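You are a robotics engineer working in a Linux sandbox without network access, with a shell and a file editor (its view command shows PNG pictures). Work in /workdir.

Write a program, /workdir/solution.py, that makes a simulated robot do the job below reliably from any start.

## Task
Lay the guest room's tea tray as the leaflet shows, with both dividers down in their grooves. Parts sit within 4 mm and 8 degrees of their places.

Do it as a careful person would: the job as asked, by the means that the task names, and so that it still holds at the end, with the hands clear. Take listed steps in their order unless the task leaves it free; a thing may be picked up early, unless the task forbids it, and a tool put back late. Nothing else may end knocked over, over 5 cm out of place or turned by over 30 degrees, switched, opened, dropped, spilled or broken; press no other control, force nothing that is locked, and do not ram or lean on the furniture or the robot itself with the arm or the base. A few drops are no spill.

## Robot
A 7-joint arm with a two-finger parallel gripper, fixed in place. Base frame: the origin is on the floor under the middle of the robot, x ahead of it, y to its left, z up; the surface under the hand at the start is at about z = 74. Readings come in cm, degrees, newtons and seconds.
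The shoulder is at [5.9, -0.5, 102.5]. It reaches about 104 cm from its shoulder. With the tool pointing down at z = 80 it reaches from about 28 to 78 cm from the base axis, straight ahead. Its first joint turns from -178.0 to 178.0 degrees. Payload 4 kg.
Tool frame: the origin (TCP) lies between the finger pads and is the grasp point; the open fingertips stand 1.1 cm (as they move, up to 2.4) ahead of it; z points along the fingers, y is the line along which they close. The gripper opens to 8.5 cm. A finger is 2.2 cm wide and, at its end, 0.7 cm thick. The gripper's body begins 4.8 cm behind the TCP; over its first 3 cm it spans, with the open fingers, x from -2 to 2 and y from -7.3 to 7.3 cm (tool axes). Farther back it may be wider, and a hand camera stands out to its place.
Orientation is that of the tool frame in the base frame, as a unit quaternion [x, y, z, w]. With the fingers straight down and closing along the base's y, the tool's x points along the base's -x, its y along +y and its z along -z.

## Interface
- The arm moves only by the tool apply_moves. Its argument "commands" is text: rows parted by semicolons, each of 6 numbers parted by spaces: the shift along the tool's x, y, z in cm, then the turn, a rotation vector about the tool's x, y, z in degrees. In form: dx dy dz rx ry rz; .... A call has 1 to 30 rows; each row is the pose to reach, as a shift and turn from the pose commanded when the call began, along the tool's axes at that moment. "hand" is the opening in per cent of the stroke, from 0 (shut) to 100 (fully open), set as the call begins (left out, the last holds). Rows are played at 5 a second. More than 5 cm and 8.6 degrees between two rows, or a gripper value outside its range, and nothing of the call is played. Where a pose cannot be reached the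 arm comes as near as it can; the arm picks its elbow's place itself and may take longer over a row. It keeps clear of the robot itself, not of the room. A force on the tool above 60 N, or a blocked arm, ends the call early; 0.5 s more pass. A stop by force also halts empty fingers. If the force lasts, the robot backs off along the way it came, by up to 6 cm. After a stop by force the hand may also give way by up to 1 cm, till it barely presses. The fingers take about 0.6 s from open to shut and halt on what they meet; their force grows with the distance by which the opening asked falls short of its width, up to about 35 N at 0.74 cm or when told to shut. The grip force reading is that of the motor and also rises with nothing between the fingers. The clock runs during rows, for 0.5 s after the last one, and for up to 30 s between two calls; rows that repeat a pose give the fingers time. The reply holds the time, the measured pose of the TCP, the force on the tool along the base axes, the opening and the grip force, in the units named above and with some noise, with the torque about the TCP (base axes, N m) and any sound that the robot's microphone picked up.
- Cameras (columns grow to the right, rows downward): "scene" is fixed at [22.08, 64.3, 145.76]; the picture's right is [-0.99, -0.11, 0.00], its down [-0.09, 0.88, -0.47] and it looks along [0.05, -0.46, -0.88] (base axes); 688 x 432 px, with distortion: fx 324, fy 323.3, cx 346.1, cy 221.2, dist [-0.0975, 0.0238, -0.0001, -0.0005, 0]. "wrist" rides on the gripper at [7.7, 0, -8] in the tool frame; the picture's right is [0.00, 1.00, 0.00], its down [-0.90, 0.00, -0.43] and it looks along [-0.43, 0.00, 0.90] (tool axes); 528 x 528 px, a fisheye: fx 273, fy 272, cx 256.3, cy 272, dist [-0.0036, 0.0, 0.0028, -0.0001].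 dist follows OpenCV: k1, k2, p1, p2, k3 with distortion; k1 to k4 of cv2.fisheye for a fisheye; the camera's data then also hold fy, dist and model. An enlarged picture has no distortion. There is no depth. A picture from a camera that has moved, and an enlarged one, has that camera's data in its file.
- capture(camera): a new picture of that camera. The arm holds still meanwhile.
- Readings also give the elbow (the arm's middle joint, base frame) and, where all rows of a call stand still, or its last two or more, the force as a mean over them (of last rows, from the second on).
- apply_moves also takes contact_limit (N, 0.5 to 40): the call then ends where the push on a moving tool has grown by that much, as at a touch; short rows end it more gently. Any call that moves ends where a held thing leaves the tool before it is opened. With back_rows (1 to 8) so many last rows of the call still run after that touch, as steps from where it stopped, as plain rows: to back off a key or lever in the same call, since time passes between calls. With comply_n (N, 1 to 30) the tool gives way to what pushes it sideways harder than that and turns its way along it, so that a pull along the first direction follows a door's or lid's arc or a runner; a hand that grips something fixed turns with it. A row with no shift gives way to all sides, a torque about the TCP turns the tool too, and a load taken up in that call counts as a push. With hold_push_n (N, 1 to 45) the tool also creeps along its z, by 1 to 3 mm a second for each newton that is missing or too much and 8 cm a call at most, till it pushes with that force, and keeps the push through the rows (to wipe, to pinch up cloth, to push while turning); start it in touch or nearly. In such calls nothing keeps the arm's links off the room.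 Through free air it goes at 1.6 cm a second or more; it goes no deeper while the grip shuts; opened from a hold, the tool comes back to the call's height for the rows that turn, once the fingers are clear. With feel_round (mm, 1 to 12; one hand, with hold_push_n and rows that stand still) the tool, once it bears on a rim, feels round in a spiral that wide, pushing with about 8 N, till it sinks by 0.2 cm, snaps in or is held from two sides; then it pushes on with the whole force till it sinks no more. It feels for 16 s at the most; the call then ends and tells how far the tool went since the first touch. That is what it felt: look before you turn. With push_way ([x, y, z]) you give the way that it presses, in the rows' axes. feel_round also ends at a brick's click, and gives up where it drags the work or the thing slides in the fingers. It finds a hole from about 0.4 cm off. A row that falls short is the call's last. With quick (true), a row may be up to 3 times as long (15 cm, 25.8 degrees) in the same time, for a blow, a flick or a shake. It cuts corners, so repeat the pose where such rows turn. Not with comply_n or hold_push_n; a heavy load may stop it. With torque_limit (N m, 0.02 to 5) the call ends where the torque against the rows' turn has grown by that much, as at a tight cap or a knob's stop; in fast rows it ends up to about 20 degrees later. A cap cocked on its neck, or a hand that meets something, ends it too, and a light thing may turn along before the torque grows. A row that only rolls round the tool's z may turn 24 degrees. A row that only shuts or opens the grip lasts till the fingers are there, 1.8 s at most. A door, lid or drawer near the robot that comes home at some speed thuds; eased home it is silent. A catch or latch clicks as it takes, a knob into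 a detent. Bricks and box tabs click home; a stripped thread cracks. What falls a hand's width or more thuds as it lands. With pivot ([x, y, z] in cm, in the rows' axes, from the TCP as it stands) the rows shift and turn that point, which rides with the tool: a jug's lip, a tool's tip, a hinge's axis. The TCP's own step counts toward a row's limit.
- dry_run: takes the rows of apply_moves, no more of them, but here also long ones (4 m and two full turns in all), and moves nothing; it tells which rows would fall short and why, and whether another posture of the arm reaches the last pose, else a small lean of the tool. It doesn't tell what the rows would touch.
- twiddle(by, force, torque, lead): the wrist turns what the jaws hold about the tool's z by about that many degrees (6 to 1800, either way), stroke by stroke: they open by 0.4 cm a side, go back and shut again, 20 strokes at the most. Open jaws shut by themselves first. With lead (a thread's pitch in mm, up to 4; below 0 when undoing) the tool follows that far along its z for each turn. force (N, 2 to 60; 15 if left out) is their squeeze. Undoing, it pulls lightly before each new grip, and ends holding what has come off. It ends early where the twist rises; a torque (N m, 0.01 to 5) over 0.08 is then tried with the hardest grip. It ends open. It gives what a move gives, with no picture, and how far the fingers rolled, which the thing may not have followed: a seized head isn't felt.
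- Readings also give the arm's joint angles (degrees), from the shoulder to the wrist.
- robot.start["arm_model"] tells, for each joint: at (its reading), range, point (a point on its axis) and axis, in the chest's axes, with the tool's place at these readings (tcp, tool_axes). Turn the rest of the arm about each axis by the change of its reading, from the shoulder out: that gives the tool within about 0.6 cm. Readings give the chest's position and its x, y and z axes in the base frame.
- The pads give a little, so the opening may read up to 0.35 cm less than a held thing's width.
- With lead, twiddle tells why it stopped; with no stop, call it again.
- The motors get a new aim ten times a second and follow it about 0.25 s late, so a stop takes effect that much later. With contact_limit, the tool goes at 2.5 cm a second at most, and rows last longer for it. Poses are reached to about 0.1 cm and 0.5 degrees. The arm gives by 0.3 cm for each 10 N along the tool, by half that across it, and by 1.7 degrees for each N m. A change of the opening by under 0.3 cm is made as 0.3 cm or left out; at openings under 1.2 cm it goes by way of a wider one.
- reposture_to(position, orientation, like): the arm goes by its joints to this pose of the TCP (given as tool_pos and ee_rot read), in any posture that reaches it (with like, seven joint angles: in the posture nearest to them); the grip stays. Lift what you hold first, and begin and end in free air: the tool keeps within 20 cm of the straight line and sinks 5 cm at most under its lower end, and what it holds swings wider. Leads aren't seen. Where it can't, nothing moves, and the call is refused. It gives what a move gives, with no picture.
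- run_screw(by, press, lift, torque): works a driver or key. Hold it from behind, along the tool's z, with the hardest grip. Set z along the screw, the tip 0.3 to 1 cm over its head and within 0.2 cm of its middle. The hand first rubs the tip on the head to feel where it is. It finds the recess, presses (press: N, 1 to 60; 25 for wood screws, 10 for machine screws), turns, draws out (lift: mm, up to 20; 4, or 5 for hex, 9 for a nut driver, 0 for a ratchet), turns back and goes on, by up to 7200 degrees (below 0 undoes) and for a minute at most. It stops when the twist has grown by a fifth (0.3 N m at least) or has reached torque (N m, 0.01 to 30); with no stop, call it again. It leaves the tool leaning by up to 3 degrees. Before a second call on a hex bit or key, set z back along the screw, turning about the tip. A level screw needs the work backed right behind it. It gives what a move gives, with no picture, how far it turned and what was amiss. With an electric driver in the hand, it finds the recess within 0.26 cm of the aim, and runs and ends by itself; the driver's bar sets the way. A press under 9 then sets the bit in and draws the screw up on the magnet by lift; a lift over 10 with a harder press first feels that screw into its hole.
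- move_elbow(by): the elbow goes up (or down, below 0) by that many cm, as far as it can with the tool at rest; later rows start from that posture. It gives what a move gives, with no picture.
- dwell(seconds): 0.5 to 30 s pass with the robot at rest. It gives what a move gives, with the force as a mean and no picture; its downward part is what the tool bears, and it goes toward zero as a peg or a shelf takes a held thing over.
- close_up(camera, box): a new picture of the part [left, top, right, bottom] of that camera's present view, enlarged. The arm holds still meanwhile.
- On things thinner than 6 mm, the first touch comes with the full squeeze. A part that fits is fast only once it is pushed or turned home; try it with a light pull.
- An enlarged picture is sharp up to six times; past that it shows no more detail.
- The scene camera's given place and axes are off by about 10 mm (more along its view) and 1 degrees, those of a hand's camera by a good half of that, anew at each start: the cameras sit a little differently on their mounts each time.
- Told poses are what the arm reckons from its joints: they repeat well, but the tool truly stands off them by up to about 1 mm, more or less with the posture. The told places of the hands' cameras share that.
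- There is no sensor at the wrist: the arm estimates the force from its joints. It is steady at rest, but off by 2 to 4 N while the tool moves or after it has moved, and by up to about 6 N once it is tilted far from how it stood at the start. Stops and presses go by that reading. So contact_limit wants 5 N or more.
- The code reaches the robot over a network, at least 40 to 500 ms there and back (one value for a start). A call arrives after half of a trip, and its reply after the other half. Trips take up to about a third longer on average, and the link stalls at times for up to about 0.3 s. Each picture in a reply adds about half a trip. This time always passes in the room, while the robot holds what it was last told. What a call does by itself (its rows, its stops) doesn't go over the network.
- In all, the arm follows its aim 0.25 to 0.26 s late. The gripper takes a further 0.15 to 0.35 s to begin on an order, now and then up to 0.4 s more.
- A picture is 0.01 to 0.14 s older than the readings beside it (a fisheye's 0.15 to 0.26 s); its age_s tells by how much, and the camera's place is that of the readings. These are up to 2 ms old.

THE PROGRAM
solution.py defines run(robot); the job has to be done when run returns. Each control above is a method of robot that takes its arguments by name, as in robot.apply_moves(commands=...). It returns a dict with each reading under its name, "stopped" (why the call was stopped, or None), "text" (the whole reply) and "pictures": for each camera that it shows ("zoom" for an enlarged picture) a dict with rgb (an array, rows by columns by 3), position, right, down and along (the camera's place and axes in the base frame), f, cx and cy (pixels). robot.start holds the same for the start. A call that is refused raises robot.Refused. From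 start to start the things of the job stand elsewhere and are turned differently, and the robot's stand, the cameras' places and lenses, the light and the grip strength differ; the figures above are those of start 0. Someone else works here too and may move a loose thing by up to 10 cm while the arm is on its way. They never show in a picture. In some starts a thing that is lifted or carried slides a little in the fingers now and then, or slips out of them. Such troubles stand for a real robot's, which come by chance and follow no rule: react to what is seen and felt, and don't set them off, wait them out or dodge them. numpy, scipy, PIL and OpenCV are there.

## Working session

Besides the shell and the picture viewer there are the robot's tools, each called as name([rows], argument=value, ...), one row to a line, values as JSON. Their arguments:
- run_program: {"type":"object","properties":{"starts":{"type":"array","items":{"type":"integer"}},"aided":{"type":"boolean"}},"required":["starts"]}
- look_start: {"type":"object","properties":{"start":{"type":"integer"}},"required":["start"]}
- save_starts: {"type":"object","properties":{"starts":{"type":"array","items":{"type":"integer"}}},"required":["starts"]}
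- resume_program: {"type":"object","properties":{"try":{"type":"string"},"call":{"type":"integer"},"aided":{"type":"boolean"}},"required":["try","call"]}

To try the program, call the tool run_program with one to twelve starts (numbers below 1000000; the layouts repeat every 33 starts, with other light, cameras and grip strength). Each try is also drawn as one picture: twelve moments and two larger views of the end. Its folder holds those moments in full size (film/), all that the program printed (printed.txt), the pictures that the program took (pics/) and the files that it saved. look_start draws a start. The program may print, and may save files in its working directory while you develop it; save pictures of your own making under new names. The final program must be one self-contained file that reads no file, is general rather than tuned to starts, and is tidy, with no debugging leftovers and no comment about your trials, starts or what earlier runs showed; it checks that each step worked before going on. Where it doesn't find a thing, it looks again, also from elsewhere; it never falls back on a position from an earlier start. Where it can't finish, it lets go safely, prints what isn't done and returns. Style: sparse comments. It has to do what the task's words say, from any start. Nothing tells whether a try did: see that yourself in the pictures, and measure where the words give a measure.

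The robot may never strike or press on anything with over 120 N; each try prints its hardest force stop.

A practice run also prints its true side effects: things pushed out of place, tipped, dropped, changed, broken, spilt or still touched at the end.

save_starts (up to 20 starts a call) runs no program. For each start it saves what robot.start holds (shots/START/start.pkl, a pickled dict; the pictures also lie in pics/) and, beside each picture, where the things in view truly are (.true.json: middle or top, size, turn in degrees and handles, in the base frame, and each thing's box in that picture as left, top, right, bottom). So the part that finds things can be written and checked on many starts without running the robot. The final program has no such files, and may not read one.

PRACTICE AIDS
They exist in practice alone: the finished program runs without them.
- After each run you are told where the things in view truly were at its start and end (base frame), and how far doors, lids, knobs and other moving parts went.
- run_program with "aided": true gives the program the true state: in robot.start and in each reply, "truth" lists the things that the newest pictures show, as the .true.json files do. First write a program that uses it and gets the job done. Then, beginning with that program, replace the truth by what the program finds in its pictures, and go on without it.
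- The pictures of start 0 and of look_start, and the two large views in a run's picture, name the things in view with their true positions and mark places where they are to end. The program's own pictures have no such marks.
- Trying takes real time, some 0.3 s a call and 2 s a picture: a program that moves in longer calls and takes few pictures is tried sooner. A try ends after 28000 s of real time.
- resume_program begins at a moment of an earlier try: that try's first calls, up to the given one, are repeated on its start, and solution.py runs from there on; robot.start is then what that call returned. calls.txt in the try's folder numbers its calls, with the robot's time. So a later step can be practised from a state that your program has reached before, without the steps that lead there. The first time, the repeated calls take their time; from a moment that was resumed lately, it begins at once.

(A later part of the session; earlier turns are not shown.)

```bash
cd /workdir; cat dev/p1*.py dev/p2*.py
```

```text
"""Lays the guest room's tea tray as its leaflet shows. Lengths are in cm, angles in degrees."""
import collections
import contextlib
import functools
import itertools

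import cv2
import numpy as np
from scipy.spatial.transform import Rotation

ALONG, ACROSS, UP = np.eye(3)
NONE = np.zeros(3)
DOWN = np.diag([1., -1., -1.])


# ---------------------------------------------------------------- geometry

def rot(axis, angle):
    return Rotation.from_euler(axis, angle, degrees=True).as_matrix()


def turn(vector):
    return Rotation.from_rotvec(vector, degrees=True).as_matrix()


def turn_of(R):
    return Rotation.from_matrix(R).as_rotvec(degrees=True)


def pose(p=(0, 0, 0), R=np.eye(3)):
    T = np.eye(4)
    T[:3, :3], T[:3, 3] = R, p
    return T


def inv(T):
    return pose(-T[:3, :3].T @ T[:3, 3], T[:3, :3].T)


def apply(T, points):
    return np.asarray(points, float) @ T[:3, :3].T + T[:3, 3]


def nudged(T, step):
    """T shifted and turned about its own origin, along the outer axes."""
    return pose(T[:3, 3] + step[:3], turn(step[3:]) @ T[:3, :3])


def raised(T, height):
    return pose(height * UP) @ T


def norm(v):
    return np.linalg.norm(v, axis=-1)


def unit(v):
    return v / (norm(v)[..., None] + 1e-9)


def wrap(angle):
    return (angle + 180) % 360 - 180


def angle_between(a, b):
    return np.degrees(np.arccos(np.clip(unit(a) @ unit(b), -1, 1)))


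def spread(low, high, step):
    return np.linspace(low, high, int(np.ceil((high - low) / step - 1e-6)) + 1)


def grid(*axes):
    return np.stack(np.meshgrid(*axes, indexing='ij'), -1).reshape(-1, len(axes))


class Solid:
    """A box with rounded upright edges; a full rounding makes it a cylinder."""

    def __init__(self, centre, size, rounding=0., R=np.eye(3)):
        self.pose, self.half, self.rounding = pose(centre, R), np.array(size) / 2, rounding

    def at(self, T):
        T = T @ self.pose
        return Solid(T[:3, 3], 2 * self.half, self.rounding, T[:3, :3])

    def distance(self, points):
        q = np.abs((points - self.pose[:3, 3]) @ self.pose[:3, :3]) - self.half
        x, y, z = q[..., 0] + self.rounding, q[..., 1] + self.rounding, q[..., 2]
        side = np.hypot(np.maximum(x, 0), np.maximum(y, 0)) + np.minimum(np.maximum(x, y), 0) - self.rounding
        return np.hypot(np.maximum(side, 0), np.maximum(z, 0)) + np.minimum(np.maximum(side, z), 0)

    def surface(self, step):
        points = grid(*[spread(-h, h, step) for h in self.half])
        points = points[(np.abs(points) > self.half - 1e-6).any(1)]
        if self.rounding:
            core = np.clip(points[:, :2], self.rounding - self.half[:2], self.half[:2] - self.rounding)
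            out = points[:, :2] - core
            points[:, :2] = core + unit(out) * np.minimum(norm(out), self.rounding)[:, None]
        return apply(self.pose, points)

    def hides(self, points, eye, grow=0.):
        """Whether the solid lies between the points and the eye."""
        start = apply(inv(self.pose), points)
        ray = apply(inv(self.pose), eye) - start + 1e-9
        a, b = (-self.half - grow - start) / ray, (self.half + grow - start) / ray
        near, far = np.minimum(a, b).max(1).clip(0), np.maximum(a, b).min(1).clip(None, 1)
        hit = near < far
        if self.rounding and hit.any():
            flat = ray[hit, :2]
            t = np.clip(-(start[hit, :2] * flat).sum(1) / (flat ** 2).sum(1), near[hit], far[hit])
            hit[hit] = self.distance(apply(self.pose, start[hit] + t[:, None] * ray[hit])) < grow + .001
        return hit


def placed(solids, T):
    return [solid.at(T) for solid in solids]


def clearance(points, solids):
    return min((solid.distance(points).min() for solid in solids), default=99.)


def near(solids, point, radius):
    return [solid for solid in solids if solid.distance(point) < radius]


# ---------------------------------------------------------------- what the things look like
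# An edge sample is a row of five vectors: its point, its direction, the normals of the two faces
# that meet there, and the way from its brighter to its darker side (zero where that is open).

WHITE, GREEN, BROWN, YELLOW, RED, LID, WOOD, TRAY, BLUE = range(9)
# Hue, its tolerance, and the least and greatest saturation of each colour.
COLOURS = [(0, 360, -1, .17), (-148, 30, .2, 9), (-43, 28, .3, 9), (-85, 13, .16, 9), (-6, 15, .3, 9),
           (142, 25, .36, 9), (-68, 16, .21, 9), (-33, 25, .1, .6), (135, 30, .12, 9)]


def edge_rows(*columns):
    return np.stack(np.broadcast_arrays(*[np.asarray(c, float) for c in columns]), -2)


def line(a, b, face, other, darker=NONE, step=.3, trim=.2):
    a, b = np.array(a, float), np.array(b, float)
    along = unit(b - a)
    return edge_rows(a + spread(trim, norm(b - a) - trim, step)[:, None] * along, along, face, other, darker)


def circle(radius, step=.3):
    angles = spread(0, 2 * np.pi, step / radius)[:-1]
    return np.stack([np.cos(angles), np.sin(angles), 0 * angles], 1)


def ring(centre, radius, face, wall=0, darker=0, step=.3):
    out = circle(radius, step)
    return edge_rows(centre + radius * out, np.cross(UP, out), face, wall * out if wall else face, darker * out)


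def frame(centre, size, darker, step=.4, trim=.4):
    """The border of a level rectangle."""
    rows = []
    for axis, sign in itertools.product((0, 1), (-1, 1)):
        out, along = sign * np.eye(3)[axis], np.eye(3)[1 - axis] * size[1 - axis] / 2
        middle = centre + out * size[axis] / 2
        rows.append(line(middle - along, middle + along, UP, UP, darker * out, step, trim))
    return np.vstack(rows)


def box_edges(size, trim=.2):
    half, axes, rows = np.array(size) / 2, np.eye(3), []
    for i, a, b in itertools.product(range(3), (-1, 1), (-1, 1)):
        if size[i] > 1:
            face, other = a * axes[i - 1], b * axes[i - 2]
            middle = (face + other) * half
            rows.append(line(middle - axes[i] * half, middle + axes[i] * half, face, other, trim=trim))
    return np.vstack(rows)


def box_skin(size, step=.55):
    half, points, normals = np.array(size) / 2, [], []
    for i, sign in itertools.product(range(3), (-1, 1)):
        face = grid(*[[sign * h] if k == i else spread(min(.3 - h, 0), max(h - .3, 0), step)
                      for k, h in enumerate(half)])
        points.append(face)
        normals.append(np.tile(sign * np.eye(3)[i], (len(face), 1)))
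    return np.vstack(points), np.vstack(normals)


def band_edges(size, axis, limits, faces):
    """Both borders of a white band that crosses an axis of a box, on the given faces."""
    half, rows, across = np.array(size) / 2, [], np.eye(3)[axis]
    for face in np.array(faces, float):
        along = np.cross(face, across) * half
        for limit, sign in zip(limits, (-1, 1)):
            middle = face * half + limit * across
            rows.append(line(middle - along, middle + along, face, face, sign * across))
    return np.vstack(rows)


# A way to take a thing: the fingers close along the axis on the point, which their tips pass by bite.
Hold = collections.namedtuple('Hold', 'axis width point bite cost aside', defaults=[0])


class Shape:
    """A thing's edges, colours and solids about its middle.

    Cones are rows of (r, z, r, z). Rests are the ways it can lie, each with the span of headings that
    look different; the first is the usual one. Alike are the turns that leave it the same. Rise is how far
    it has to move straight up to come free, sink how far it may slide home by its own weight, force the
    least grip that it wants, slack how far each finger opens to let it go, and cell the fineness with which
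    it is searched for.
    """
    cones, is_round, handle = (), False, None
    rests = [(np.eye(3), 360)]
    alike = [np.eye(3), rot('z', 180)]
    rise, sink, force, slack, cell = 2., .45, 10, .45, .2

    def hull(self):
        return np.vstack([solid.surface(.6) for solid in self.solids])

    def levels(self):
        """One orientation for each side that it can lie on."""
        turns = [R @ alike for R, _ in self.rests for alike in self.alike]
        return list({tuple(R[2].round(2) + 0): R for R in turns}.values())

    def outline(self, eye):
        sight = unit(eye - self.edges[:, 0])
        facing = np.maximum((self.edges[:, 2] * sight).sum(1), (self.edges[:, 3] * sight).sum(1))
        rows = [self.edges[facing > .18]]
        for r0, z0, r1, z1 in self.cones:
            seen_at = r0 + (r1 - r0) * (eye[2] - z0) / (z1 - z0)
            if abs(seen_at) < .7 * norm(eye[:2]):
                for sign in (-1, 1):
                    out = rot('z', sign * np.degrees(np.arccos(seen_at / norm(eye[:2])))) @ unit(eye * [1, 1, 0])
                    rows.append(line(r0 * out + z0 * UP, r1 * out + z1 * UP, NONE, NONE))
        rows = np.vstack(rows)
        for solid in self.solids[:1] if self.cones else self.solids:
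            rows = rows[~solid.hides(rows[:, 0], eye, -.08)]
        return rows


class Carton(Shape):
    size = (3.4, 4.6, 8.8)
    rests = [(np.eye(3), 180), (rot('y', 90), 360), (rot('x', 90), 360), (rot('x', 180), 180)]
    holds = [Hold(axis, width, z * UP, bite, cost + extra + 12 * (1.4 - bite))
             for axis, width, cost in ((ACROSS, 4.6, 0), (ALONG, 3.4, 5))
             for z, extra in ((2, 0), (2.7, 10), (0, 15), (-2.3, 25)) for bite in (1.4, .9, .5)]
    rise, force = 5., 3

    def __init__(self, name, colour):
        self.name, self.colour = name, colour
        sides = [(1, 0, 0), (-1, 0, 0), (0, 1, 0), (0, -1, 0)]
        self.edges = np.vstack([box_edges(self.size), band_edges(self.size, 2, (.6, 3.62), sides),
                                band_edges(self.size, 1, (-.92, .92), [UP])])
        self.skin, self.normals = box_skin(self.size)
        y, z = self.skin[:, 1], self.skin[:, 2]
        self.paint = np.where(((z > .6) & (z < 3.62)) | ((z > 4.3) & (np.abs(y) < .92)), WHITE, colour)
        self.solids = [Solid(NONE, self.size)]


class Biscuit(Shape):
    name, size, colour = 'biscuit carton', (6.2, 3., 1.8), RED
    rests = [(np.eye(3), 360), (rot('x', 90), 360), (rot('y', 90), 360)]
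    alike = Shape.alike + [rot('x', 180), rot('y', 180)]
    # Its ends dent easily.
    holds = [Hold(axis, width, NONE, bite, cost + extra)
             for axis, width, cost in ((ACROSS, 3., 0), (UP, 1.8, 10), (ALONG, 6.2, 150))
             for bite, extra in ((.6, 0), (.4, 5), (.2, 10), (-.1, 30), (-.4, 60))]
    force, slack = 3, .2

    def __init__(self):
        self.edges = np.vstack([box_edges(self.size), band_edges(self.size, 0, (-.88, 2.75), [UP, (0, -1, 0)]),
                                band_edges(self.size, 0, (-2.75, .88), [(0, 1, 0), -UP])])
        self.skin, self.normals = box_skin(self.size)
        x = self.skin[:, 0] * np.where(self.normals @ [0, 1, -1] > 0, -1, 1)
        self.paint = np.where((x > -.88) & (x < 2.75), WHITE, RED)
        self.solids = [Solid(NONE, self.size)]


class Divider(Shape):
    name, size, colour = 'divider', (.4, 5.6, 5.), WOOD
    rests = [(rot('y', 90), 180)]
    alike = Biscuit.alike
    holds = ([Hold(ACROSS, 5.6, end * z * UP, bite, cost)
              for end in (-1, 1) for z, bite, cost in ((.9, 1.4, 0), (1.4, 1, 15), (1.9, .6, 30))]
             + [Hold(ALONG, .4, NONE, bite, 40 - 20 * bite) for bite in (.5, -.2, -.9, -1.5)]
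             # Lying flat, it is pinched between the corners of the fingertips.
             + [Hold(ACROSS, 5.6, z * UP, .15, 90, aside) for z in (-1.6, 1.6) for aside in (-1.1, 1.1)]
             + [Hold(UP, 5., NONE, .15, 100, aside) for aside in (-1.1, 1.1)])
    rise, sink = 5., 1.4

    def __init__(self):
        self.edges = box_edges(self.size, trim=.45)
        self.skin, self.normals = box_skin(self.size)
        self.paint = np.full(len(self.skin), WOOD)
        self.solids = [Solid(NONE, self.size[::-1], .4, rot('y', 90))]

    def outline(self, eye):
        rows = [super().outline(eye)]
        for corner, sign in itertools.product(grid([0], [-2.4, 2.4], [-2.1, 2.1]), (-1, 1)):
            out = sign * unit(np.cross(ALONG, eye - corner))
            if (out * corner)[1:].min() > 0:
                rows.append(line(corner + .4 * out - .1 * ALONG, corner + .4 * out + .1 * ALONG, NONE, NONE, NONE, .07, 0))
        return np.vstack(rows)


class Pot(Shape):
    name, size, colour = 'milk pot', (3.8, 3.8, 2.5), LID
    cones, is_round = [(1.45, -1.25, 1.75, 1.1)], True
    rests = [(np.eye(3), 1), (rot('y', 80), 360), (rot('y', 180), 1)]
    alike = [rot('z', a) for a in range(0, 360, 20)]
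    holds = [Hold(rot('z', a) @ ALONG, width, z * UP, bite, cost) for a in range(0, 180, 20)
             for width, z, bite, cost in ((3.8, 1.1, 1.7, 0), (3.8, 1.1, 1.2, 8), (3.8, 1.1, .6, 20), (3.1, -.5, .5, 50))]

    def __init__(self):
        self.edges = np.vstack([ring(1.3 * UP, 1.93, UP, 1, step=.2), ring(-1.25 * UP, 1.45, -UP, 1)])
        lid = np.vstack([r * circle(r, .45) for r in (.6, 1.2, 1.6)]) + 1.25 * UP
        out = circle(1.6, .6)
        self.skin = np.vstack([lid, 1.5 * out - .7 * UP, 1.65 * out + .4 * UP, out - 1.25 * UP])
        self.normals = np.vstack([np.tile(UP, (len(lid), 1)), out, out, np.tile(-UP, (len(out), 1))])
        self.paint = np.where(np.arange(len(self.skin)) < len(lid), LID, WHITE)
        self.solids = [Solid(1.1 * UP, (3.8, 3.8, .3), 1.9), Solid(.4 * UP, (3.3, 3.3, 1.6), 1.65),
                       Solid(NONE, (2.9, 2.9, 2.5), 1.45)]


class Handle(Shape):
    """A cup's handle, in the cup's frame."""
    name, colour, thickness = 'handle', WHITE, .52

    def __init__(self, body):
        bend = np.radians(spread(-90, 90, 10))
        self.core = np.array([(x, 0, -1.56) for x in (3.2, 3.5, 3.8)]
                             + [(4.08 + 1.85 * np.cos(a), 0, .29 + 1.85 * np.sin(a)) for a in bend]
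                             + [(x, 0, 2.14) for x in (3.8, 3.5, 3.2)])
        self.skin, self.body = self.core, body
        self.normals, self.paint = np.tile(UP, (len(self.skin), 1)), np.full(len(self.skin), WHITE)

    def outline(self, eye):
        sight = unit(eye - self.core[12])
        out = unit(np.cross(unit(np.gradient(self.core, axis=0)), sight))
        ahead = unit(ALONG - sight[0] * sight)
        fan = np.array([turn(sight * a) @ ahead for a in (-60, -30, 0, 30, 60)])
        middles = np.vstack([self.core, self.core, np.tile(self.core[(self.core @ ahead).argmax()], (5, 1))])
        out = np.vstack([out, -out, fan])
        points = middles + self.thickness * out
        free = norm(np.cross(points[:, None] - self.core, sight)).min(1) > self.thickness - .06
        return edge_rows(points, np.cross(out, sight), NONE, NONE, NONE)[free & ~self.body.hides(points, eye, -.08)]


class Cup(Shape):
    """The handle points along x."""
    name, size, colour = 'cup', (5.7, 5.7, 6.4), WHITE
    cones = [(2.7, -2.6, 2.9, 3.2)]
    rests = [(np.eye(3), 360), (rot('x', 90) @ rot('z', -25), 360), (rot('x', 90) @ rot('z', 205), 360)]
    alike = [np.eye(3)]
    holds = [Hold(rot('z', a) @ ACROSS, 5.7, z * UP, bite, abs(a) / 4 + cost)
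             for a in range(-60, 61, 15) for z, bite, cost in ((1.7, 1.6, 0), (2.2, 1.2, 12))]

    def __init__(self):
        self.edges = np.vstack([ring(3.2 * UP, 2.9, UP, 1), ring(3.2 * UP, 2.54, UP, 0, -1),
                                ring(-2.95 * UP, 2.64, -UP, 1.8)])
        self.bottom = ring(-2.6 * UP, 2.35, UP, step=.4)
        self.solids = [Solid(.2 * UP, (5.6, 5.6, 6), 2.8), Solid(-2.9 * UP, (5.2, 5.2, .6), 2.6),
                       Solid((4.2, 0, .29), (4.5, 4.7, 1.05), 2.2, rot('x', 90))]
        self.handle, out = Handle(self.solids[0]), circle(2.7, .6)
        mouth = np.vstack([2.7 * out, 2 * out, out[::2]]) + 3.2 * UP
        wall = np.vstack([2.7 * out + z * UP for z in (-2, 0, 2)])
        self.skin = np.vstack([mouth, wall, 2 * out - 3.2 * UP, self.handle.skin])
        self.normals = np.vstack([np.tile(UP, (len(mouth), 1)), out, out, out, np.tile(-UP, (len(out), 1)), self.handle.normals])
        self.paint = np.full(len(self.skin), WHITE)

    def outline(self, eye):
        at_rim = self.bottom[:, 0] + (eye - self.bottom[:, 0]) * 5.8 / max(eye[2] + 2.6, .1)
        return np.vstack([super().outline(eye), self.handle.outline(eye), self.bottom[norm(at_rim[:, :2]) < 2.4]])


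class Rack(Shape):
    """The dividers' stand, about the middle of its underside."""
    name, size, colour = 'rack', (6.9, 7.4, 2), WOOD
    rests = [(np.eye(3), 180)]

    def __init__(self):
        self.edges = np.vstack([frame(2 * UP, (6.85, 7.3), 0)] + [frame((x, 0, 5.6), (.4, 5.6), 0) for x in (-1.8, 1.8)])
        self.skin = grid(spread(-3, 3, .6), spread(-3.2, 3.2, .8), [2.])
        self.normals, self.paint = np.tile(UP, (len(self.skin), 1)), np.full(len(self.skin), WOOD)
        self.solids = [Solid(UP, (6.9, 7.4, 2))]


class Tray(Shape):
    """Its origin is the middle of its underside; y points to the box. Its first two solids are floors."""
    name, size, colour = 'tray', (30, 20, 1.5), TRAY
    cell = .6

    def __init__(self):
        rows = [frame((0, 0, 1.5), (29.85, 19.83), 1, .6, 1.),
                frame((0, 5.8, 4.95), (16.43, 6.85), 1), frame((0, 5.8, 4.95), (15.53, 6.11), -1)]
        for side in (-1, 1):
            rows += [ring((9.8 * side, -4.8, 1.5), 3.1, UP, 0, -1, .4),
                     ring((12.4 * side, 5.8, 1.5), 1.82, UP, 0, -1, .4),
                     frame((2.4 * side, -5, 1.5), (3.6, 6.8), -1)]
        self.edges = np.vstack(rows)
        self.skin = grid(spread(-14, 14, 2), spread(-9, 9, 2), [1.5])
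        self.normals, self.paint = np.tile(UP, (len(self.skin), 1)), np.full(len(self.skin), TRAY)
        self.solids = [Solid((0, 0, .75), self.size), Solid((0, 5.8, 1), (16.5, 7, 2))]
        for side in (-1, 1):
            self.solids += [Solid((0, 5.8 + 3.2 * side, 2.5), (16.5, .6, 5)), Solid((7.95 * side, 5.8, 2.5), (.6, 7, 5))]


class Board(Shape):
    """Its origin is the middle of its top."""
    name, size = 'board', (78, 34, .9)

    def __init__(self):
        self.edges = frame(NONE, self.size, 0, 1., 3.)
        self.solids = [Solid(-.45 * UP, self.size)]


def offset(shape, T, goal):
    """How far a thing is from a goal: the shift and the least turn."""
    turns = [norm(turn_of(T[:3, :3] @ R @ goal[:3, :3].T)) for R in shape.alike]
    return norm(T[:3, 3] - goal[:3, 3]), angle_between(T[:3, 2], goal[:3, 2]) if shape.is_round else min(turns)
```

```bash
cd /workdir; cat dev/p3*.py
```

```text
# ---------------------------------------------------------------- pictures

COARSE = 3


def camera_pose(picture):
    axes = np.stack([picture['right'], picture['down'], picture['along']], 1)
    return pose(picture['position'], Rotation.from_matrix(axes).as_matrix())


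class View:
    """An enlarged, and so undistorted, picture of the hand's camera."""

    def __init__(self, picture, hand=()):
        self.image = picture['rgb'].astype(np.float32)
        self.told = self.pose = camera_pose(picture)
        self.f, self.centre = picture['f'], np.array([picture['cx'], picture['cy']])
        self.hand = list(hand)
        self.blurs, self.white, self.news = {}, None, None

    @property
    def eye(self):
        return self.pose[:3, 3]

    def project(self, points):
        seen = apply(inv(self.pose), points)
        return seen[..., :2] / np.maximum(seen[..., 2:], .1) * self.f + self.centre

    def scale(self, points):
        """Pixels per cm."""
        return self.f / np.maximum((points - self.eye) @ self.pose[:3, 2], .1)

    def shows(self, points, solids=(), grow=-.08):
        pixels = self.project(points)
        ok = (pixels > 4).all(1) & (pixels < np.array(self.image.shape[1::-1]) - 5).all(1)
        for solid, margin in [(s, .15) for s in self.hand] + [(s, grow) for s in solids]:
            if ok.any():
                ok[ok] = ~solid.hides(points[ok], self.eye, margin)
        return ok

    def discount(self, known):
        """Notes how far each pixel is news: not the colour of a known thing on its line of sight."""
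        small = self.blurred(1.4)[::COARSE, ::COARSE]
        pixels = COARSE * grid(*map(np.arange, small.shape[:2]))[:, ::-1]
        ends = apply(self.pose, 80 * np.c_[(pixels - self.centre) / self.f, np.ones(len(pixels))])
        self.news = np.ones(small.shape[:2], np.float32)
        for shape, T in known:
            covered = np.any([solid.hides(ends, self.eye, .3) for solid in placed(shape.solids, T)], 0)
            covered = covered.reshape(self.news.shape)
            for colour in set(shape.paint):
                self.news[covered] *= 1 - self.likeness(small[covered], colour, 1)

    def blurred(self, sigma):
        level = max(0, round(2 * np.log2(sigma / .7)))
        if level not in self.blurs:
            self.blurs[level] = cv2.GaussianBlur(self.image, (0, 0), .7 * 2 ** (level / 2))
        return self.blurs[level]

    def balance(self, board_points=None):
        """Takes the picture's white point from the blue of the board."""
        if board_points is not None and len(board_points) > 20:
            blue = chroma(sample(self.blurred(2), self.project(board_points)[None])[0])
        else:
            rgb = self.blurred(2)[::5, ::5].reshape(-1, 3)
            blue = chroma(rgb[rgb.mean(1) >= min(60, rgb.mean())])
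            warmth = blue @ [1, -1]
            blue = blue[warmth < np.percentile(warmth, 1) + .25]
        self.white = np.median(blue, 0) + [.17, -.18]

    def likeness(self, rgb, colour, washed_out=0.):
        """From 0 to 1. Glare shifts light colours or washes them out; then they count as much as given."""
        hue, tolerance, least, most = COLOURS[colour]
        glare = np.clip((rgb[..., :2].min(-1) - 195) / 35, 0, 1) * (colour in (YELLOW, WOOD))
        tint = chroma(rgb) - self.white
        off = np.abs(wrap(np.degrees(np.arctan2(tint[..., 1], tint[..., 0])) - hue)) - 20 * glare
        depth = norm(tint)
        alike = np.prod(np.clip([(tolerance - off) / 8, (depth - least) / .1, (most - depth) / .1], -.5, .5) + .5, 0)
        return np.maximum(alike, washed_out * glare).astype(np.float32)


def chroma(rgb):
    return np.log((rgb[..., ::2] + 6) / (rgb[..., 1:2] + 6))


def sample(image, pixels):
    pixels = pixels.astype(np.float32)
    return cv2.remap(image, pixels[..., 0], pixels[..., 1], cv2.INTER_LINEAR)


def visible_edges(view, shape, T, solids):
    """The shape's edge points that the view shows, their normals in the picture, and which are polar."""
    edges = shape.outline(apply(inv(T), view.eye))
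    edges = edges[view.shows(apply(T, edges[:, 0]), solids)]
    pixels = view.project(apply(T, edges[:, 0]))
    along = view.project(apply(T, edges[:, 0] + .01 * edges[:, 1])) - pixels
    normals = unit(along)[:, ::-1] * [1, -1]
    darker = view.project(apply(T, edges[:, 0] + .01 * edges[:, 4])) - pixels
    normals[(darker * normals).sum(1) < 0] *= -1
    long_enough = norm(along) > .003 * view.scale(apply(T, edges[:, 0]))
    return edges[long_enough, 0], normals[long_enough], edges[long_enough, 4].any(1)


def visible_skin(view, shape, T, solids):
    facing = (unit(apply(inv(T), view.eye) - shape.skin) * shape.normals).sum(1)
    ok = (facing > .25) & view.shows(apply(T, shape.skin), solids)
    return apply(T, shape.skin[ok]), shape.paint[ok], facing[ok]


def find_edges(view, points, normals, polar, reach):
    """Searches across each edge point for a step in the picture. Gives its pixel and its contrast."""
    pixels = view.project(points)
    step = np.maximum(reach * view.scale(points) / 10, .35)
    ticks, each = np.arange(-12, 13), np.arange(len(points))
    profile = sample(view.blurred(np.median(step)),
                     pixels[:, None] + normals[:, None] * (ticks * step[:, None])[..., None])
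    drop = profile[:, :-2] - profile[:, 2:]
    strength = np.where(polar[:, None], drop.sum(2) / 3 ** .5, norm(drop))
    peaks = (strength[:, 1:-1] >= strength[:, :-2]) & (strength[:, 1:-1] > strength[:, 2:])
    best = (peaks * np.sqrt(strength[:, 1:-1].clip(0)) * np.exp(-(ticks[2:-2] / 11) ** 2)).argmax(1)
    a, b, c = (strength[each, best + k] for k in range(3))
    offset = (ticks[2:-2][best] + np.clip(.5 * (a - c) / np.minimum(a - 2 * b + c, -1e-6), -1, 1)) * step
    contrast = peaks[each, best] * b / np.minimum(step, 1.5) / (profile[each, best + 2].mean(1) + 40)
    return pixels + normals * offset[:, None], contrast


def match_edges(views, shape, T, solids, reach):
    matches = []
    for view in views:
        points, normals, polar = visible_edges(view, shape, T, solids)
        if len(points) > 3:
            found, contrast = find_edges(view, apply(T, points), normals, polar, reach)
            matches.append((view, points, normals, found, np.clip(contrast / .06 - .3, 0, 1)))
    return matches


def misfit(matches, T):
    return np.concatenate([((view.project(apply(T, points)) - found) * normals).sum(1) / view.scale(apply(T, points))
                           for view, points, normals, found, _ in matches])


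def robust_step(residual, x, weights, sigma, spreads):
    """One outlier-proof Gauss-Newton step; x is drawn to zero with the given spreads."""
    r = residual(x)
    J = np.stack([(residual(x + 1e-4 * e) - r) / 1e-4 for e in np.eye(len(x))], 1)
    prior, dx = 1 / np.square(spreads), np.zeros(len(x))
    for widen in (2.5, 1.8, 1.3, 1, 1):
        w = weights / (1 + ((r + J @ dx) / (sigma * widen)) ** 2) ** 2 / (2 * sigma) ** 2
        dx = -np.linalg.solve(J.T @ (w[:, None] * J) + np.diag(prior), J.T @ (w * r) + prior * x)
    return x + dx


def fit_pose(views, shape, start, solids=(), reaches=(.5, .4, .3, .2, .15), spreads=(1, 1, 1, 10, 10, 10),
             joint=None):
    """Draws the shape's edges onto those in the views.

    The spreads tell how far it may shift along and turn about the axes of the joint's frame.
    """
    def moved(x):
        return joint @ nudged(pose(), x) @ inv(joint) @ start

    x, joint = np.zeros(6), pose(start[:3, 3]) if joint is None else joint
    for reach in reaches:
        matches = match_edges(views, shape, moved(x), solids, reach)
        if matches:
            weights = np.concatenate([m[4] for m in matches])
            x = robust_step(lambda y: misfit(matches, moved(y)), x, weights, reach / 4, spreads)
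    return moved(x)


def calibrate(views, tray_shape, tray):
    """Finds how the camera really sits on the hand, with the tray as the target. Gives both poses."""
    def place(x):
        mount = nudged(pose(), x[:6])
        for view in views:
            view.pose = view.told @ mount
        return mount, nudged(tray, x[6:])

    x = np.zeros(12)
    for reach in (1.6, 1.6, 1.2, 1.2, .8, .8, .5, .5, .3, .3, .2, .2):
        matches = match_edges(views, tray_shape, place(x)[1], (), reach)
        weights = np.concatenate([m[4] for m in matches]) / 10
        x = robust_step(lambda y: misfit(matches, place(y)[1]), x, weights, reach / 4,
                        [1, 1, 1, 1, 1, 1, 5, 5, .03, .02, .02, 10])
    return place(x)


def edge_support(views, shape, T, solids=()):
    """The share of the visible edge points that the views confirm, and their number."""
    good = []
    for match in match_edges(views, shape, T, solids, .25):
        tolerance = .08 + 1.2 / match[0].scale(T[:3, 3])
        good.append(match[4] * np.exp(-(misfit([match], T) / tolerance) ** 2))
    count = sum(map(len, good))
    return (np.concatenate(good).sum() / (count + 5) if good else 0.), count


def colour_support(views, shape, T, solids=()):
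    """How well the views show the shape's colours where they should be."""
    sums = np.zeros((len(COLOURS), 2))
    for view in views:
        points, paint, facing = visible_skin(view, shape, T, solids)
        for colour in set(paint):
            rgb = sample(view.blurred(1), view.project(points[paint == colour])[None])[0]
            sums[colour] += view.likeness(rgb, colour, .6) @ facing[paint == colour], facing[paint == colour].sum()
    sums[shape.colour] *= 3
    return sums[:, 0].sum() / (sums[:, 1].sum() + 1)


def true_to_handle(views, shape, T, solids):
    """The pose turned about the thing's own axis to where the views show its handle, if it has one."""
    def evidence(T):
        white = colour_support(views, shape.handle, T, solids + [shape.handle.body.at(T)])
        return .5 * white + (edge_support(views, shape.handle, T, solids)[0] if white > .3 else 0)

    return max((T @ pose(R=rot('z', angle)) for angle in range(0, 360, 3)), key=evidence) if shape.handle else T


# ---------------------------------------------------------------- searching

class Plan:
    """A view laid out on a level plane: cells along the base's x and y about a centre."""

    def __init__(self, view, centre, cells, cell):
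        self.view, self.centre, self.cells, self.cell = view, np.array(centre, float), cells, cell
        ticks = np.arange(-cells, cells + 1) * cell
        self.points = grid(ticks, ticks, [0.]).reshape(len(ticks), len(ticks), 3) + centre
        self.shown = view.shows(self.points.reshape(-1, 3)).reshape(len(ticks), -1)
        self.image = sample(view.blurred(max(.7, .5 * cell * view.scale(self.centre))), view.project(self.points))

    def cells_of(self, points):
        eye = self.view.eye
        on_plane = eye + (points - eye) * ((self.centre[2] - eye[2]) / (points[:, 2:] - eye[2]))
        return (on_plane - self.centre)[:, :2] / self.cell + self.cells

    def colours(self, colour):
        return self.view.likeness(self.image, colour) * self.shown

    def edges(self):
        return edge_layers(self.image) * self.shown


def edge_layers(image):
    """Edge strength for eight directions of the edge's normal."""
    gx, gy = (cv2.Sobel(image, -1, *order) / (image.mean(2, keepdims=True) + 40) for order in ((0, 1), (1, 0)))
    xx, yy, xy = (gx * gx).sum(2), (gy * gy).sum(2), (gx * gy).sum(2)
    power = xx + yy + 1e-6
    power_max = cv2.dilate(power, np.ones((3, 3), np.uint8))
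    strength = np.clip(np.sqrt(power) / .6, 0, 1) * np.sqrt(power / power_max)
    return np.array([strength * (((xx - yy) * np.cos(a) + 2 * xy * np.sin(a)) / power).clip(0) ** 2
                     for a in np.arange(8) * np.pi / 4], np.float32)


def normal_bins(along):
    """The layers of the edges that run in these directions, given in rows and columns."""
    return np.rint(np.arctan2(along[..., 0], -along[..., 1]) * 8 / np.pi).astype(int) % 8


def smooth(layer, cells):
    return cv2.GaussianBlur(layer.astype(np.float32), (0, 0), cells)


def peaks(score, points, count, apart):
    """The points of the highest scores, no two of them close together."""
    found = []
    while len(found) < count and score.max() > .01:
        found.append(points[np.unravel_index(score.argmax(), score.shape)])
        score = score * (norm(points - found[-1]) > apart)
    return found


def tray_hints(view, centre):
    """Places where the tray's colour shows amid the board's."""
    plan = Plan(view, centre, 75, .8)
    return peaks(smooth(plan.colours(TRAY), 7) * smooth(plan.colours(BLUE), 16), plan.points, 2, 10)


def hints(views, shape, centre, radius, likely):
    """Places about the centre where a patch of the shape's colour shows, or for a cup its rim."""
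    cell = .3
    height = 6.4 if shape.colour == WHITE else min(.7 * shape.size[2], 4.5)
    plans = [Plan(view, centre + height * UP, int(radius / cell), cell) for view in views]
    seen = np.maximum(sum(plan.shown for plan in plans), 1)
    disc = cv2.getStructuringElement(cv2.MORPH_ELLIPSE, (31, 31))

    def patches(colour):
        total = 0
        for plan in plans:
            layer = smooth(plan.colours(colour), 1.5)
            layer -= cv2.dilate(cv2.morphologyEx(layer, cv2.MORPH_OPEN, disc), disc[::3, ::3])
            total += layer.clip(0) * sample(plan.view.news, plan.view.project(plan.points) / COARSE)
        return smooth(total / seen, 5)

    score = patches(shape.colour)
    if shape.colour == WHITE:
        edges, out = sum(plan.edges() for plan in plans) / seen, circle(2.75)
        bins = normal_bins(np.cross(UP, out))
        score = .25 * score + np.mean([np.roll(edges[b], -np.round(o[:2] * 2.8 / cell).astype(int), (0, 1))
                                       for b, o in zip(bins, out)], 0)
    elif WHITE in shape.paint:
        score = (score + .1) * (patches(WHITE) + .3) - .03
    return peaks(score * likely(plans[0].points), plans[0].points, 6, 3.5)


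def sweep(views, shape, start, span, solids):
    """Tries all headings and small shifts about the start pose. Gives the two likeliest poses."""
    shifts, top = 14, apply(start, shape.skin)[:, 2].max()
    headings = np.arange(0, span, 5 if shape.cell > .3 else 10)
    poses = [nudged(start, np.array([0, 0, 0, 0, 0, h])) for h in headings]
    sums = np.zeros((2, len(poses), 2 * shifts + 1, 2 * shifts + 1))
    counts = np.full((2, len(poses), 1, 1), 10.)
    cells = shifts + int((norm(shape.hull).max() + 3) / shape.cell)
    for view in views:
        plan = Plan(view, [*start[:2, 3], top], cells, shape.cell)
        paints = sorted(set(shape.paint))
        layers = plan.edges(), np.array([plan.colours(c) * (.5 + .5 * (c == shape.colour)) for c in paints])
        windows = [np.lib.stride_tricks.sliding_window_view(m, sums.shape[2:], (1, 2)) for m in layers]
        for k, T in enumerate(poses):
            edges = shape.outline(apply(inv(T), view.eye))[::2]
            edges = edges[view.shows(apply(T, edges[:, 0]), solids)]
            at = plan.cells_of(apply(T, edges[:, 0]))
            bins = normal_bins(plan.cells_of(apply(T, edges[:, 0] + .01 * edges[:, 1])) - at)
            skin, paint, _ = (a[::2] for a in visible_skin(view, shape, T, solids))
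            for m, (layer, cell) in enumerate([(bins, at), (np.searchsorted(paints, paint), plan.cells_of(skin))]):
                cell = np.round(cell).astype(int) - shifts
                ok = ((cell >= 0) & (cell < windows[m].shape[1])).all(1)
                sums[m, k] += windows[m][layer[ok], cell[ok, 0], cell[ok, 1]].sum(0)
                counts[m, k] += ok.sum()
    score = sums[0] / counts[0] + .35 * sums[1] / counts[1]
    found = []
    for _ in range(min(2, len(poses))):
        k, i, j = np.unravel_index(score.argmax(), score.shape)
        found.append(pose([(i - shifts) * shape.cell, (j - shifts) * shape.cell, 0]) @ poses[k])
        score[np.abs(wrap((headings - headings[k]) * 360 / span)) < 50] = 0
    return found


def tumble(views, shape, centre, span, solids):
    """Poses of any tilt within the span of the centre that account best for the colours and edges seen."""
    cell, paints = .5, sorted(set(shape.paint))
    reach = np.ceil((span + norm(shape.hull).max()) / cell).astype(int)
    voxels = centre + cell * grid(*[np.arange(-n, n + 1) for n in reach])
    buried = np.min([solid.distance(voxels) for solid in solids], 0) < -.8
    pick = np.linspace(0, len(shape.skin) - 1, min(len(shape.skin), 140)).astype(int)
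    edges = shape.edges[np.linspace(0, len(shape.edges) - 1, 110).astype(int)]
    points, skin = np.vstack([shape.skin[pick], edges[:, 0]]), len(pick)
    faces = np.stack([np.vstack([shape.normals[pick], edges[:, k]]) for k in (2, 3)])
    colour_layers = 8 + np.searchsorted(paints, shape.paint[pick])
    shown = [view.shows(voxels, solids) for view in views]

    def evidence(view, blur):
        small = view.blurred(1.4)[::COARSE, ::COARSE]
        lines = [2.2 * blur * smooth(layer, blur) for layer in edge_layers(small)]
        return np.array([line.clip(0, 1) - .3 - .1 * blur for line in lines]
                        + [view.likeness(small, colour, .6) * (.3 + .7 * view.news) - .35 for colour in paints], np.float32)

    def scores(turns, places, layers):
        R, total = turns.as_matrix().astype(np.float32), 0
        world = points.astype(np.float32) @ R.transpose(0, 2, 1) + (places - centre)[:, None].astype(np.float32)
        voxel = np.ravel_multi_index((np.rint(world / cell).astype(int) + reach).T, 2 * reach + 1, mode='clip').T
        for view, mask, layer in zip(views, shown, layers):
            axes = view.pose[:3, :3].astype(np.float32)
            seen = (world + (centre - view.eye).astype(np.float32)) @ axes
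            flat = seen[..., :2] / seen[..., 2:]
            along = edges[:, 1].astype(np.float32) @ (R.transpose(0, 2, 1) @ axes)
            along = along[..., :2] - flat[:, skin:] * along[..., 2:]
            which = np.c_[np.tile(colour_layers, (len(R), 1)), normal_bins(along[..., ::-1])]
            column, row = np.rint((flat * view.f + view.centre) / COARSE).astype(int).transpose(2, 0, 1)
            facing = ((unit(view.eye - places)[:, None] @ R)[:, 0] @ faces.transpose(0, 2, 1)).max(0)
            weight = np.c_[facing[:, :skin].clip(0), (facing[:, skin:] > .15) * np.hypot(*along.T).T.clip(0, 1)]
            votes = layer.ravel()[np.ravel_multi_index((which, row, column), layer.shape, mode='clip')]
            total += (votes * weight * mask[voxel] - .15 * buried[voxel]).sum(1)
        return total

    rng, kept, brood = np.random.default_rng(0), 100, 16
    turns, places = Rotation.from_quat(rng.normal(size=(8000, 4))), centre + rng.uniform(-1, 1, (8000, 3)) * span
    best = scores(turns, places, [evidence(view, 3) for view in views]).argsort()[-kept:]
    for step in np.geomspace(1, .1, 20):
        parents = np.repeat(best, brood)
        change = step * rng.normal(size=(len(parents), 6)) * (np.arange(len(parents)) % brood > 0)[:, None]
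        turns, places = Rotation.from_rotvec(.35 * change[:, 3:]) * turns[parents], places[parents] + .8 * change[:, :3]
        score = scores(turns, places, [evidence(view, .8 + 2 * step) for view in views])
        best = score.reshape(kept, brood).argmax(1) + brood * np.arange(kept)
    found = []
    for k in best[np.argsort(-score[best])]:
        T = pose(places[k], turns[k].as_matrix())
        if all(np.dot(offset(shape, T, other), (12, 1)) > 15 for other in found):
            found.append(T)
    return found[:5]
```

```bash
cd /workdir; cat dev/p4*.py dev/p6*.py
```

```text
# ---------------------------------------------------------------- the arm

OPEN = 8.5
UPPER_ARM, FOREARM, WRIST_TO_TCP = 42.1, 31.4, 31.
REACH = 72.3
HOUSINGS = [Solid((0, 0, -23), (8, 8, 26.4), 4), Solid((8.1, 0, -9.5), (3.4, 2.8, 3.2)),
            Solid((-4, 0, -10), (2.4, 4, 3.7)), Solid((5.7, 0, -14.8), (4.6, 9.2, 2.8))]


class Trouble(Exception):
    """A step did not work; the part has to be looked for and tried again."""


def tip_ahead(opening):
    return np.sqrt(5.715 ** 2 - (opening / 2 - .49) ** 2) - 3.25


def finger_solids(opening):
    def link(a, b, width):
        way = np.subtract(b, a)
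        return Solid((0, *np.add(a, b) / 2), (width, 1.3, norm(way) + 1), R=rot('x', -np.degrees(np.arctan2(*way))))

    half, tip = opening / 2, tip_ahead(opening)
    finger = [Solid((0, half + .375, tip - 1.9), (2.2, .75, 3.8)), Solid((0, half + .65, tip - 2.3), (1.5, 1.3, 3.4)),
              Solid((0, half + 1.55, tip - 5), (2.8, 3.1, 2)),
              link((5.5 + .17 * half, -7 - .4 * half), (half + 2.5, tip - 5.1), 2.8),
              link((1.3, -7.7), (half + .8, tip - 4.7), 3.9)]
    return finger + [s.at(pose(R=rot('z', 180))) for s in finger] + [Solid((0, 0, -7.4), (4, 7, 5.2))]


@functools.lru_cache(None)
def hand_points(opening):
    return np.vstack([s.surface(1.1) for s in finger_solids(opening)[:2] + finger_solids(opening)[5:7]]
                     + [s.surface(2) for s in finger_solids(opening) + HOUSINGS[1:]] + [HOUSINGS[0].surface(3.5)])


def heading_and_lean(T):
    """Splits a tool's orientation into a heading about the upright and a lean that follows it."""
    z, w = Rotation.from_matrix(T[:3, :3] @ DOWN).as_quat()[2:]
    heading = 2 * np.degrees(np.arctan2(z, w))
    return heading, turn_of(T[:3, :3] @ DOWN @ rot('z', -heading))


def backed(T, distance):
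    return T @ pose(-distance * UP)


class Arm:
    def __init__(self, robot):
        self.robot, self.reading = robot, robot.start
        joints = robot.start['arm_model']['point']
        self.shoulder = np.array([*joints[0][:2], joints[1][2]]) + robot.start['chest position']
        self.lens = robot.start['pictures']['wrist']
        self.camera = inv(self.pose) @ camera_pose(self.lens)
        self.mount, self.fell_short = pose(), False

    @property
    def pose(self):
        return pose(self.reading['tool_pos'], Rotation.from_quat(self.reading['ee_rot']).as_matrix())

    @property
    def opening(self):
        return self.reading['opening']

    @property
    def squeezes(self):
        return self.reading['gripper_force'] > 1.5 and self.opening > .05

    def bearing(self, point):
        return np.degrees(np.arctan2(*(point - self.shoulder)[1::-1]))

    def wrist(self, T):
        return T[:3, 3] - WRIST_TO_TCP * T[:3, 2]

    def twist(self, T):
        """About what the last joint reads at this pose."""
        return wrap(heading_and_lean(T)[0] - self.bearing(self.wrist(T)))

    def posture(self, T):
        """The joint angles that reach this pose with the elbow on top."""
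        way = self.wrist(T) - self.shoulder
        span, bearing = norm(way), self.bearing(self.wrist(T))
        sides = np.array([UPPER_ARM, FOREARM])
        bends = np.degrees(np.arccos(np.clip((span ** 2 + sides ** 2 - sides[::-1] ** 2) / (2 * span * sides), -1, 1)))
        upper, fore = angle_between(way, UP) + bends * [-1, 1]
        hand = (rot('z', bearing) @ rot('y', fore)).T @ T[:3, :3]
        roll, spin = np.degrees(np.arctan2([hand[1, 2], hand[2, 1]], [hand[0, 2], -hand[2, 0]]))
        return np.array([bearing, upper, 0, fore - upper, -roll, angle_between(hand[:, 2], UP), wrap(180 - spin)])

    def reaches(self, T, limit=REACH):
        """Whether the arm gets there without stretching straight or flipping its wrist."""
        way = self.wrist(T) - self.shoulder
        if not 28 < norm(way) < limit or norm(way[:2]) < 18:
            return False
        roll, bend = self.posture(T)[4:6]
        return bend < 112 and np.cos(np.radians(roll)) * np.sin(np.radians(bend)) > .15

    def eased(self, T, limit=REACH):
        """The pose, leaned about the TCP as far as it takes to reach it."""
        way = (T[:3, 3] - self.shoulder) * [1, 1, 0]
        axis = np.cross(unit(way), UP) * np.sign(norm(way) - 45)
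        leaned = (nudged(T, np.r_[NONE, angle * axis]) for angle in range(60))
        return next((G for G in leaned if self.reaches(G, limit)), T)

    def way_to(self, goal, pace=4.4):
        """Poses on the straight line to the goal, turning the way that the last joint allows."""
        here = self.pose
        (first, lean), (_, last_lean) = heading_and_lean(here), heading_and_lean(goal)
        wound = self.bearing(self.wrist(here)) + self.reading['joint angles'][6]
        first, last = wound + wrap(first - wound), self.bearing(self.wrist(goal)) + self.twist(goal)
        turning = np.hypot(last - first, norm(last_lean - lean)) + min(abs(last - first), norm(last_lean - lean)) / 2
        count = int(max(norm(goal[:3, 3] - here[:3, 3]) / pace, turning / min(8, 3 * pace))) + 1
        return [pose(here[:3, 3] + t * (goal[:3, 3] - here[:3, 3]),
                     turn(lean + t * (last_lean - lean)) @ rot('z', first + t * (last - first)) @ DOWN)
                for t in np.arange(1, count + 1) / count]

    def follow(self, poses, pace=4.5, **options):
        """Moves through the poses by at most pace a row. Gives why the arm stopped early, if it did."""
        dense = [self.pose]
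        for goal in poses:
            last = dense[-1]
            step = np.r_[goal[:3, 3] - last[:3, 3], turn_of(goal[:3, :3] @ last[:3, :3].T)]
            count = int(max(norm(step[:3]) / pace, norm(step[3:]) / 8.1)) + 1
            dense += [nudged(last, step * k / count) for k in range(1, count + 1)]
        dense = dense[1:]
        while dense:
            rows = [inv(self.pose) @ T for T in dense[:29]]
            text = '; '.join(' '.join(f'{v:.3f}' for v in (*T[:3, 3], *turn_of(T[:3, :3]))) for T in rows + rows[-1:])
            try:
                self.reading = self.robot.apply_moves(commands=text, **options)
            except self.robot.Refused as refusal:
                raise Trouble(f'a move was refused: {refusal}')
            self.fell_short |= 'out of reach' in self.reading['text']
            if self.reading['stopped']:
                return self.reading['stopped']
            dense = dense[29:]
        return None

    def is_at(self, T):
        return norm(self.pose[:3, 3] - T[:3, 3]) < .55

    def untangle(self):
        """After falling short or flipping its wrist, the arm takes up its usual posture again, high up."""
        if self.fell_short or self.reading['joint angles'][5] < 0:
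            R = rot('z', self.bearing(self.pose[:3, 3]))
            high = pose(self.shoulder + R @ [42, 0, 8], R @ DOWN)
            self.follow([raised(self.pose, max(high[2, 3] - self.pose[2, 3] - 15, 0)), pose(high[:3, 3], self.pose[:3, :3])])
            with contextlib.suppress(self.robot.Refused):
                self.reading = self.robot.reposture_to(
                    position=high[:3, 3].tolist(), orientation=Rotation.from_matrix(high[:3, :3]).as_quat().tolist(),
                    like=self.posture(high).tolist())
            self.fell_short = False

    def grip(self, opening):
        hand = float(np.clip(100 * opening / OPEN, 0, 100))
        for _ in range(2):
            self.reading = self.robot.apply_moves(commands='0 0 0 0 0 0', hand=round(hand, 1))
            if not self.reading['stopped']:
                break

    def look(self, centre, radius):
        """An enlarged picture of what lies within the radius of a point."""
        seen = apply(inv(self.pose @ self.camera @ self.mount), centre)
        pixel = self.lens['f'] * np.arctan2(norm(seen[:2]), seen[2]) * unit(seen[:2]) + [self.lens['cx'], self.lens['cy']]
        half = max(self.lens['f'] * np.arctan(radius / norm(seen)), 44)
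        size = np.array(self.lens['rgb'].shape[1::-1])
        pixel = np.clip(pixel, half, size - half)
        reply = self.robot.close_up(camera='wrist', box=[int(v) for v in (*(pixel - half), *(pixel + half))])
        view = View(reply['pictures']['zoom'], [s.at(self.pose) for s in finger_solids(self.opening)])
        view.pose = view.told @ self.mount
        return view


# ---------------------------------------------------------------- planning grasps and routes

GAP, TIGHT_GAP = .9, .45
STEEPEST, HOVER = 62, 5.5
# How far a part may slide down in the fingers on its way without touching anything.
SAG = 2.4

Transfer = collections.namedtuple('Transfer', 'cost grasp gap goal', defaults=[np.inf, None, None, None])


class Grasp:
    """The tool's pose in a part's frame."""

    def __init__(self, shape, hold, y, z):
        x = np.cross(y, z)
        self.shape, self.width, self.cost = shape, hold.width, hold.cost
        self.pose = pose(hold.point + hold.aside * x + (hold.bite - tip_ahead(hold.width)) * z, np.stack([x, y, z], 1))

    def opening(self, gap):
        return round(min(self.width + 2 * gap, OPEN), 1)

    def tips(self):
        """Points on the ends of the fingers, in the part's frame."""
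        across = np.outer((-1, 1), self.width / 2 + np.array([.3, .75])).ravel()
        return apply(self.pose, grid((-1.1, 0, 1.1), across, [tip_ahead(self.width)]))

    def fits(self):
        return clearance(apply(self.pose, hand_points(self.opening(TIGHT_GAP))), self.shape.solids) > .25


@functools.lru_cache(None)
def grasps(shape):
    return [Grasp(shape, hold, y, z) for hold in shape.holds for y in (hold.axis, -hold.axis)
            for z in turn(np.outer(np.arange(0, 360, 7.5), hold.axis)) @ (-UP if abs(hold.axis[2]) < .5 else ALONG)]


def fall(tips, limit, solids):
    """How far above their goal the fingertips have to stop to stay clear; inf if that is over the limit."""
    return next((height for height in spread(0, limit, .05) if clearance(tips + height * UP, solids) > .22), np.inf)


class Planner:
    def __init__(self, arm, room):
        self.arm, self.room, self.failed = arm, room, []

    def failure(self, tool, message):
        """The trouble met at a pose of the tool; other poses are preferred from now on."""
        self.failed.append(tool)
        return Trouble(message)

    def cost_at(self, T, grasp, gap, floors, things):
        """How awkward it is to take or leave a part with the tool at this pose; inf where it cannot be done."""
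        arm, twist = self.arm, max(abs(self.arm.twist(T)), abs(self.arm.posture(T)[6]))
        if twist > 150 or not all(map(arm.reaches, (T, raised(T, grasp.shape.rise + 1), backed(T, HOVER)))):
            return np.inf
        opened = hand_points(grasp.opening(gap))
        points = apply(T, np.vstack([opened, hand_points(grasp.width)]))
        above = clearance(points, floors)
        if above < .03 or clearance(points, things) < .15:
            return np.inf
        room = clearance(np.vstack([apply(backed(T, back), opened) for back in (1, 4.5, 8)]), things)
        if room < .25:
            return np.inf
        failures = sum(norm((T - F)[:2, 3]) < 2.5 and norm((T - F)[:3, :3]).max() < .35 for F in self.failed)
        return 40 * max(1.2 - room, 0) + 100 * max(.2 - above, 0) + .2 * max(twist - 100, 0) + 120 * failures

    def transfer(self, part, start, goals):
        """The easiest way to bring a part from a pose to one of the goals."""
        shape, options = part.shape, grasps(part.shape)
        floors, things = self.room.floors(), self.room.things(part)
        ways, tips = np.array([grasp.pose[:3, 2] for grasp in options]), np.array([grasp.tips for grasp in options])
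        known = {}

        def rough_costs(T, among, sink):
            leans = np.degrees(np.arccos(np.clip(-ways @ T[2, :3], -1, 1)))
            ok = among & (leans < STEEPEST)
            for solid in near(floors + things, T[:3, 3], 7):
                ok[ok] = solid.distance(apply(raised(T, sink), tips[ok])).min(1) > .03
            return np.where(ok, .5 * leans + .01 * leans ** 2, np.inf)

        def cost_at(T, grasp, gap):
            key = (T.round(2) + 0).tobytes(), grasp.width, gap
            if key not in known:
                known[key] = self.cost_at(T, grasp, gap, floors, near(things, T[:3, 3], 35))
            return known[key]

        costs = rough_costs(start, True, 0) + [grasp.cost for grasp in options]
        costs = costs + [rough_costs(goal, costs < np.inf, shape.sink) for goal in goals]
        best = Transfer()
        for g, k in zip(*np.unravel_index(costs.argsort(None), costs.shape)):
            if costs[g, k] >= best.cost:
                break
            grasp, first, last = options[k], start @ options[k].pose, goals[g] @ options[k].pose
            cost, gap = min((cost_at(first, grasp, GAP), GAP), (cost_at(first, grasp, TIGHT_GAP) + 12, TIGHT_GAP))
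            cost += costs[g, k]
            if cost < best.cost and grasp.fits:
                height = fall(apply(goals[g], tips[k]), shape.sink, near(floors + things, last[:3, 3], 7))
                if height < np.inf:
                    cost += cost_at(raised(last, height), grasp, shape.slack)
                    cost += .04 * abs(self.arm.twist(last) - self.arm.twist(first))
                    best = Transfer(cost, grasp, gap, goals[g]) if cost < best.cost else best
        return best

    def into(self, part, start, slot):
        return self.transfer(part, start, [self.room.goal(slot) @ pose(R=R) for R in part.shape.alike])

    def stopover(self, part, slot):
        """A transfer to a free spot from where the part is easier to lay."""
        shape, best = part.shape, Transfer()
        spots = self.room.free_spots(self.arm.shoulder, part)
        for R, span in shape.rests:
            for spot, heading in itertools.product(spots, range(0, span, 45)):
                T = resting(shape, rot('z', heading) @ R, spot, TOP)
                first = self.transfer(part, part.pose, [T @ pose(R=alike) for alike in shape.alike])
                if first.cost < best.cost:
                    cost = first.cost + self.rest_of_way(part, T, slot)
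                    best = first._replace(cost=cost) if cost < best.cost else best
            if best.cost < 350:
                break
        return best

    def rest_of_way(self, part, T, slot):
        """What it costs to lay a part from a free spot, at once or after it has been set upright there."""
        cost = self.into(part, T, slot).cost
        if cost == np.inf and T[2, :3] @ part.shape.rests[0][0][2] < .9:
            upright = [resting(part.shape, rot('z', a) @ part.shape.rests[0][0], T[:3, 3], TOP) for a in range(0, 360, 60)]
            cost = 200 + self.transfer(part, T, upright).cost
        return min(cost, 900)

    def route(self, goal, load=None):
        """Poses that lead to the goal: a load goes low over what is known, the empty hand over everything."""
        arm = self.arm
        points, solids = hand_points(round(arm.opening, 1)), self.room.floors() + self.room.things()
        if load is None:
            solids = [Solid(TOP * UP, (400, 400, 18.6))] + [s for s in solids if s.pose[2, 3] + s.half[2] > TOP + 9]
        pace, margin = 4.4 if load is None else 2.2, 1.1
        poses = [arm.pose] + arm.way_to(goal, pace)

        def moving(T):
            return apply(T, points) if load is None else np.vstack([apply(T, points), apply(T, load) - (SAG - margin) * UP])

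        def height(T):
            around = near(solids, T[:3, 3], 25)
            lifts = (lift for lift in np.arange(0, 20, .4) if clearance(moving(arm.eased(raised(T, lift))), around) > margin)
            return T[2, 3] + next(lifts, 20)

        heights = np.array([height(T) for T in poses])
        apart = np.abs(np.subtract.outer(range(len(poses)), range(len(poses))))
        heights = (heights - (.7 * pace) * np.maximum(apart - 1, 0)).max(1)
        free = min(heights[0] - poses[0][2, 3], 6)
        return ([raised(poses[0], free)] * int(free > .1 and arm.reaches(raised(poses[0], free)))
                + [arm.eased(raised(T, z - T[2, 3])) for T, z in zip(poses, heights)] + [goal])
```

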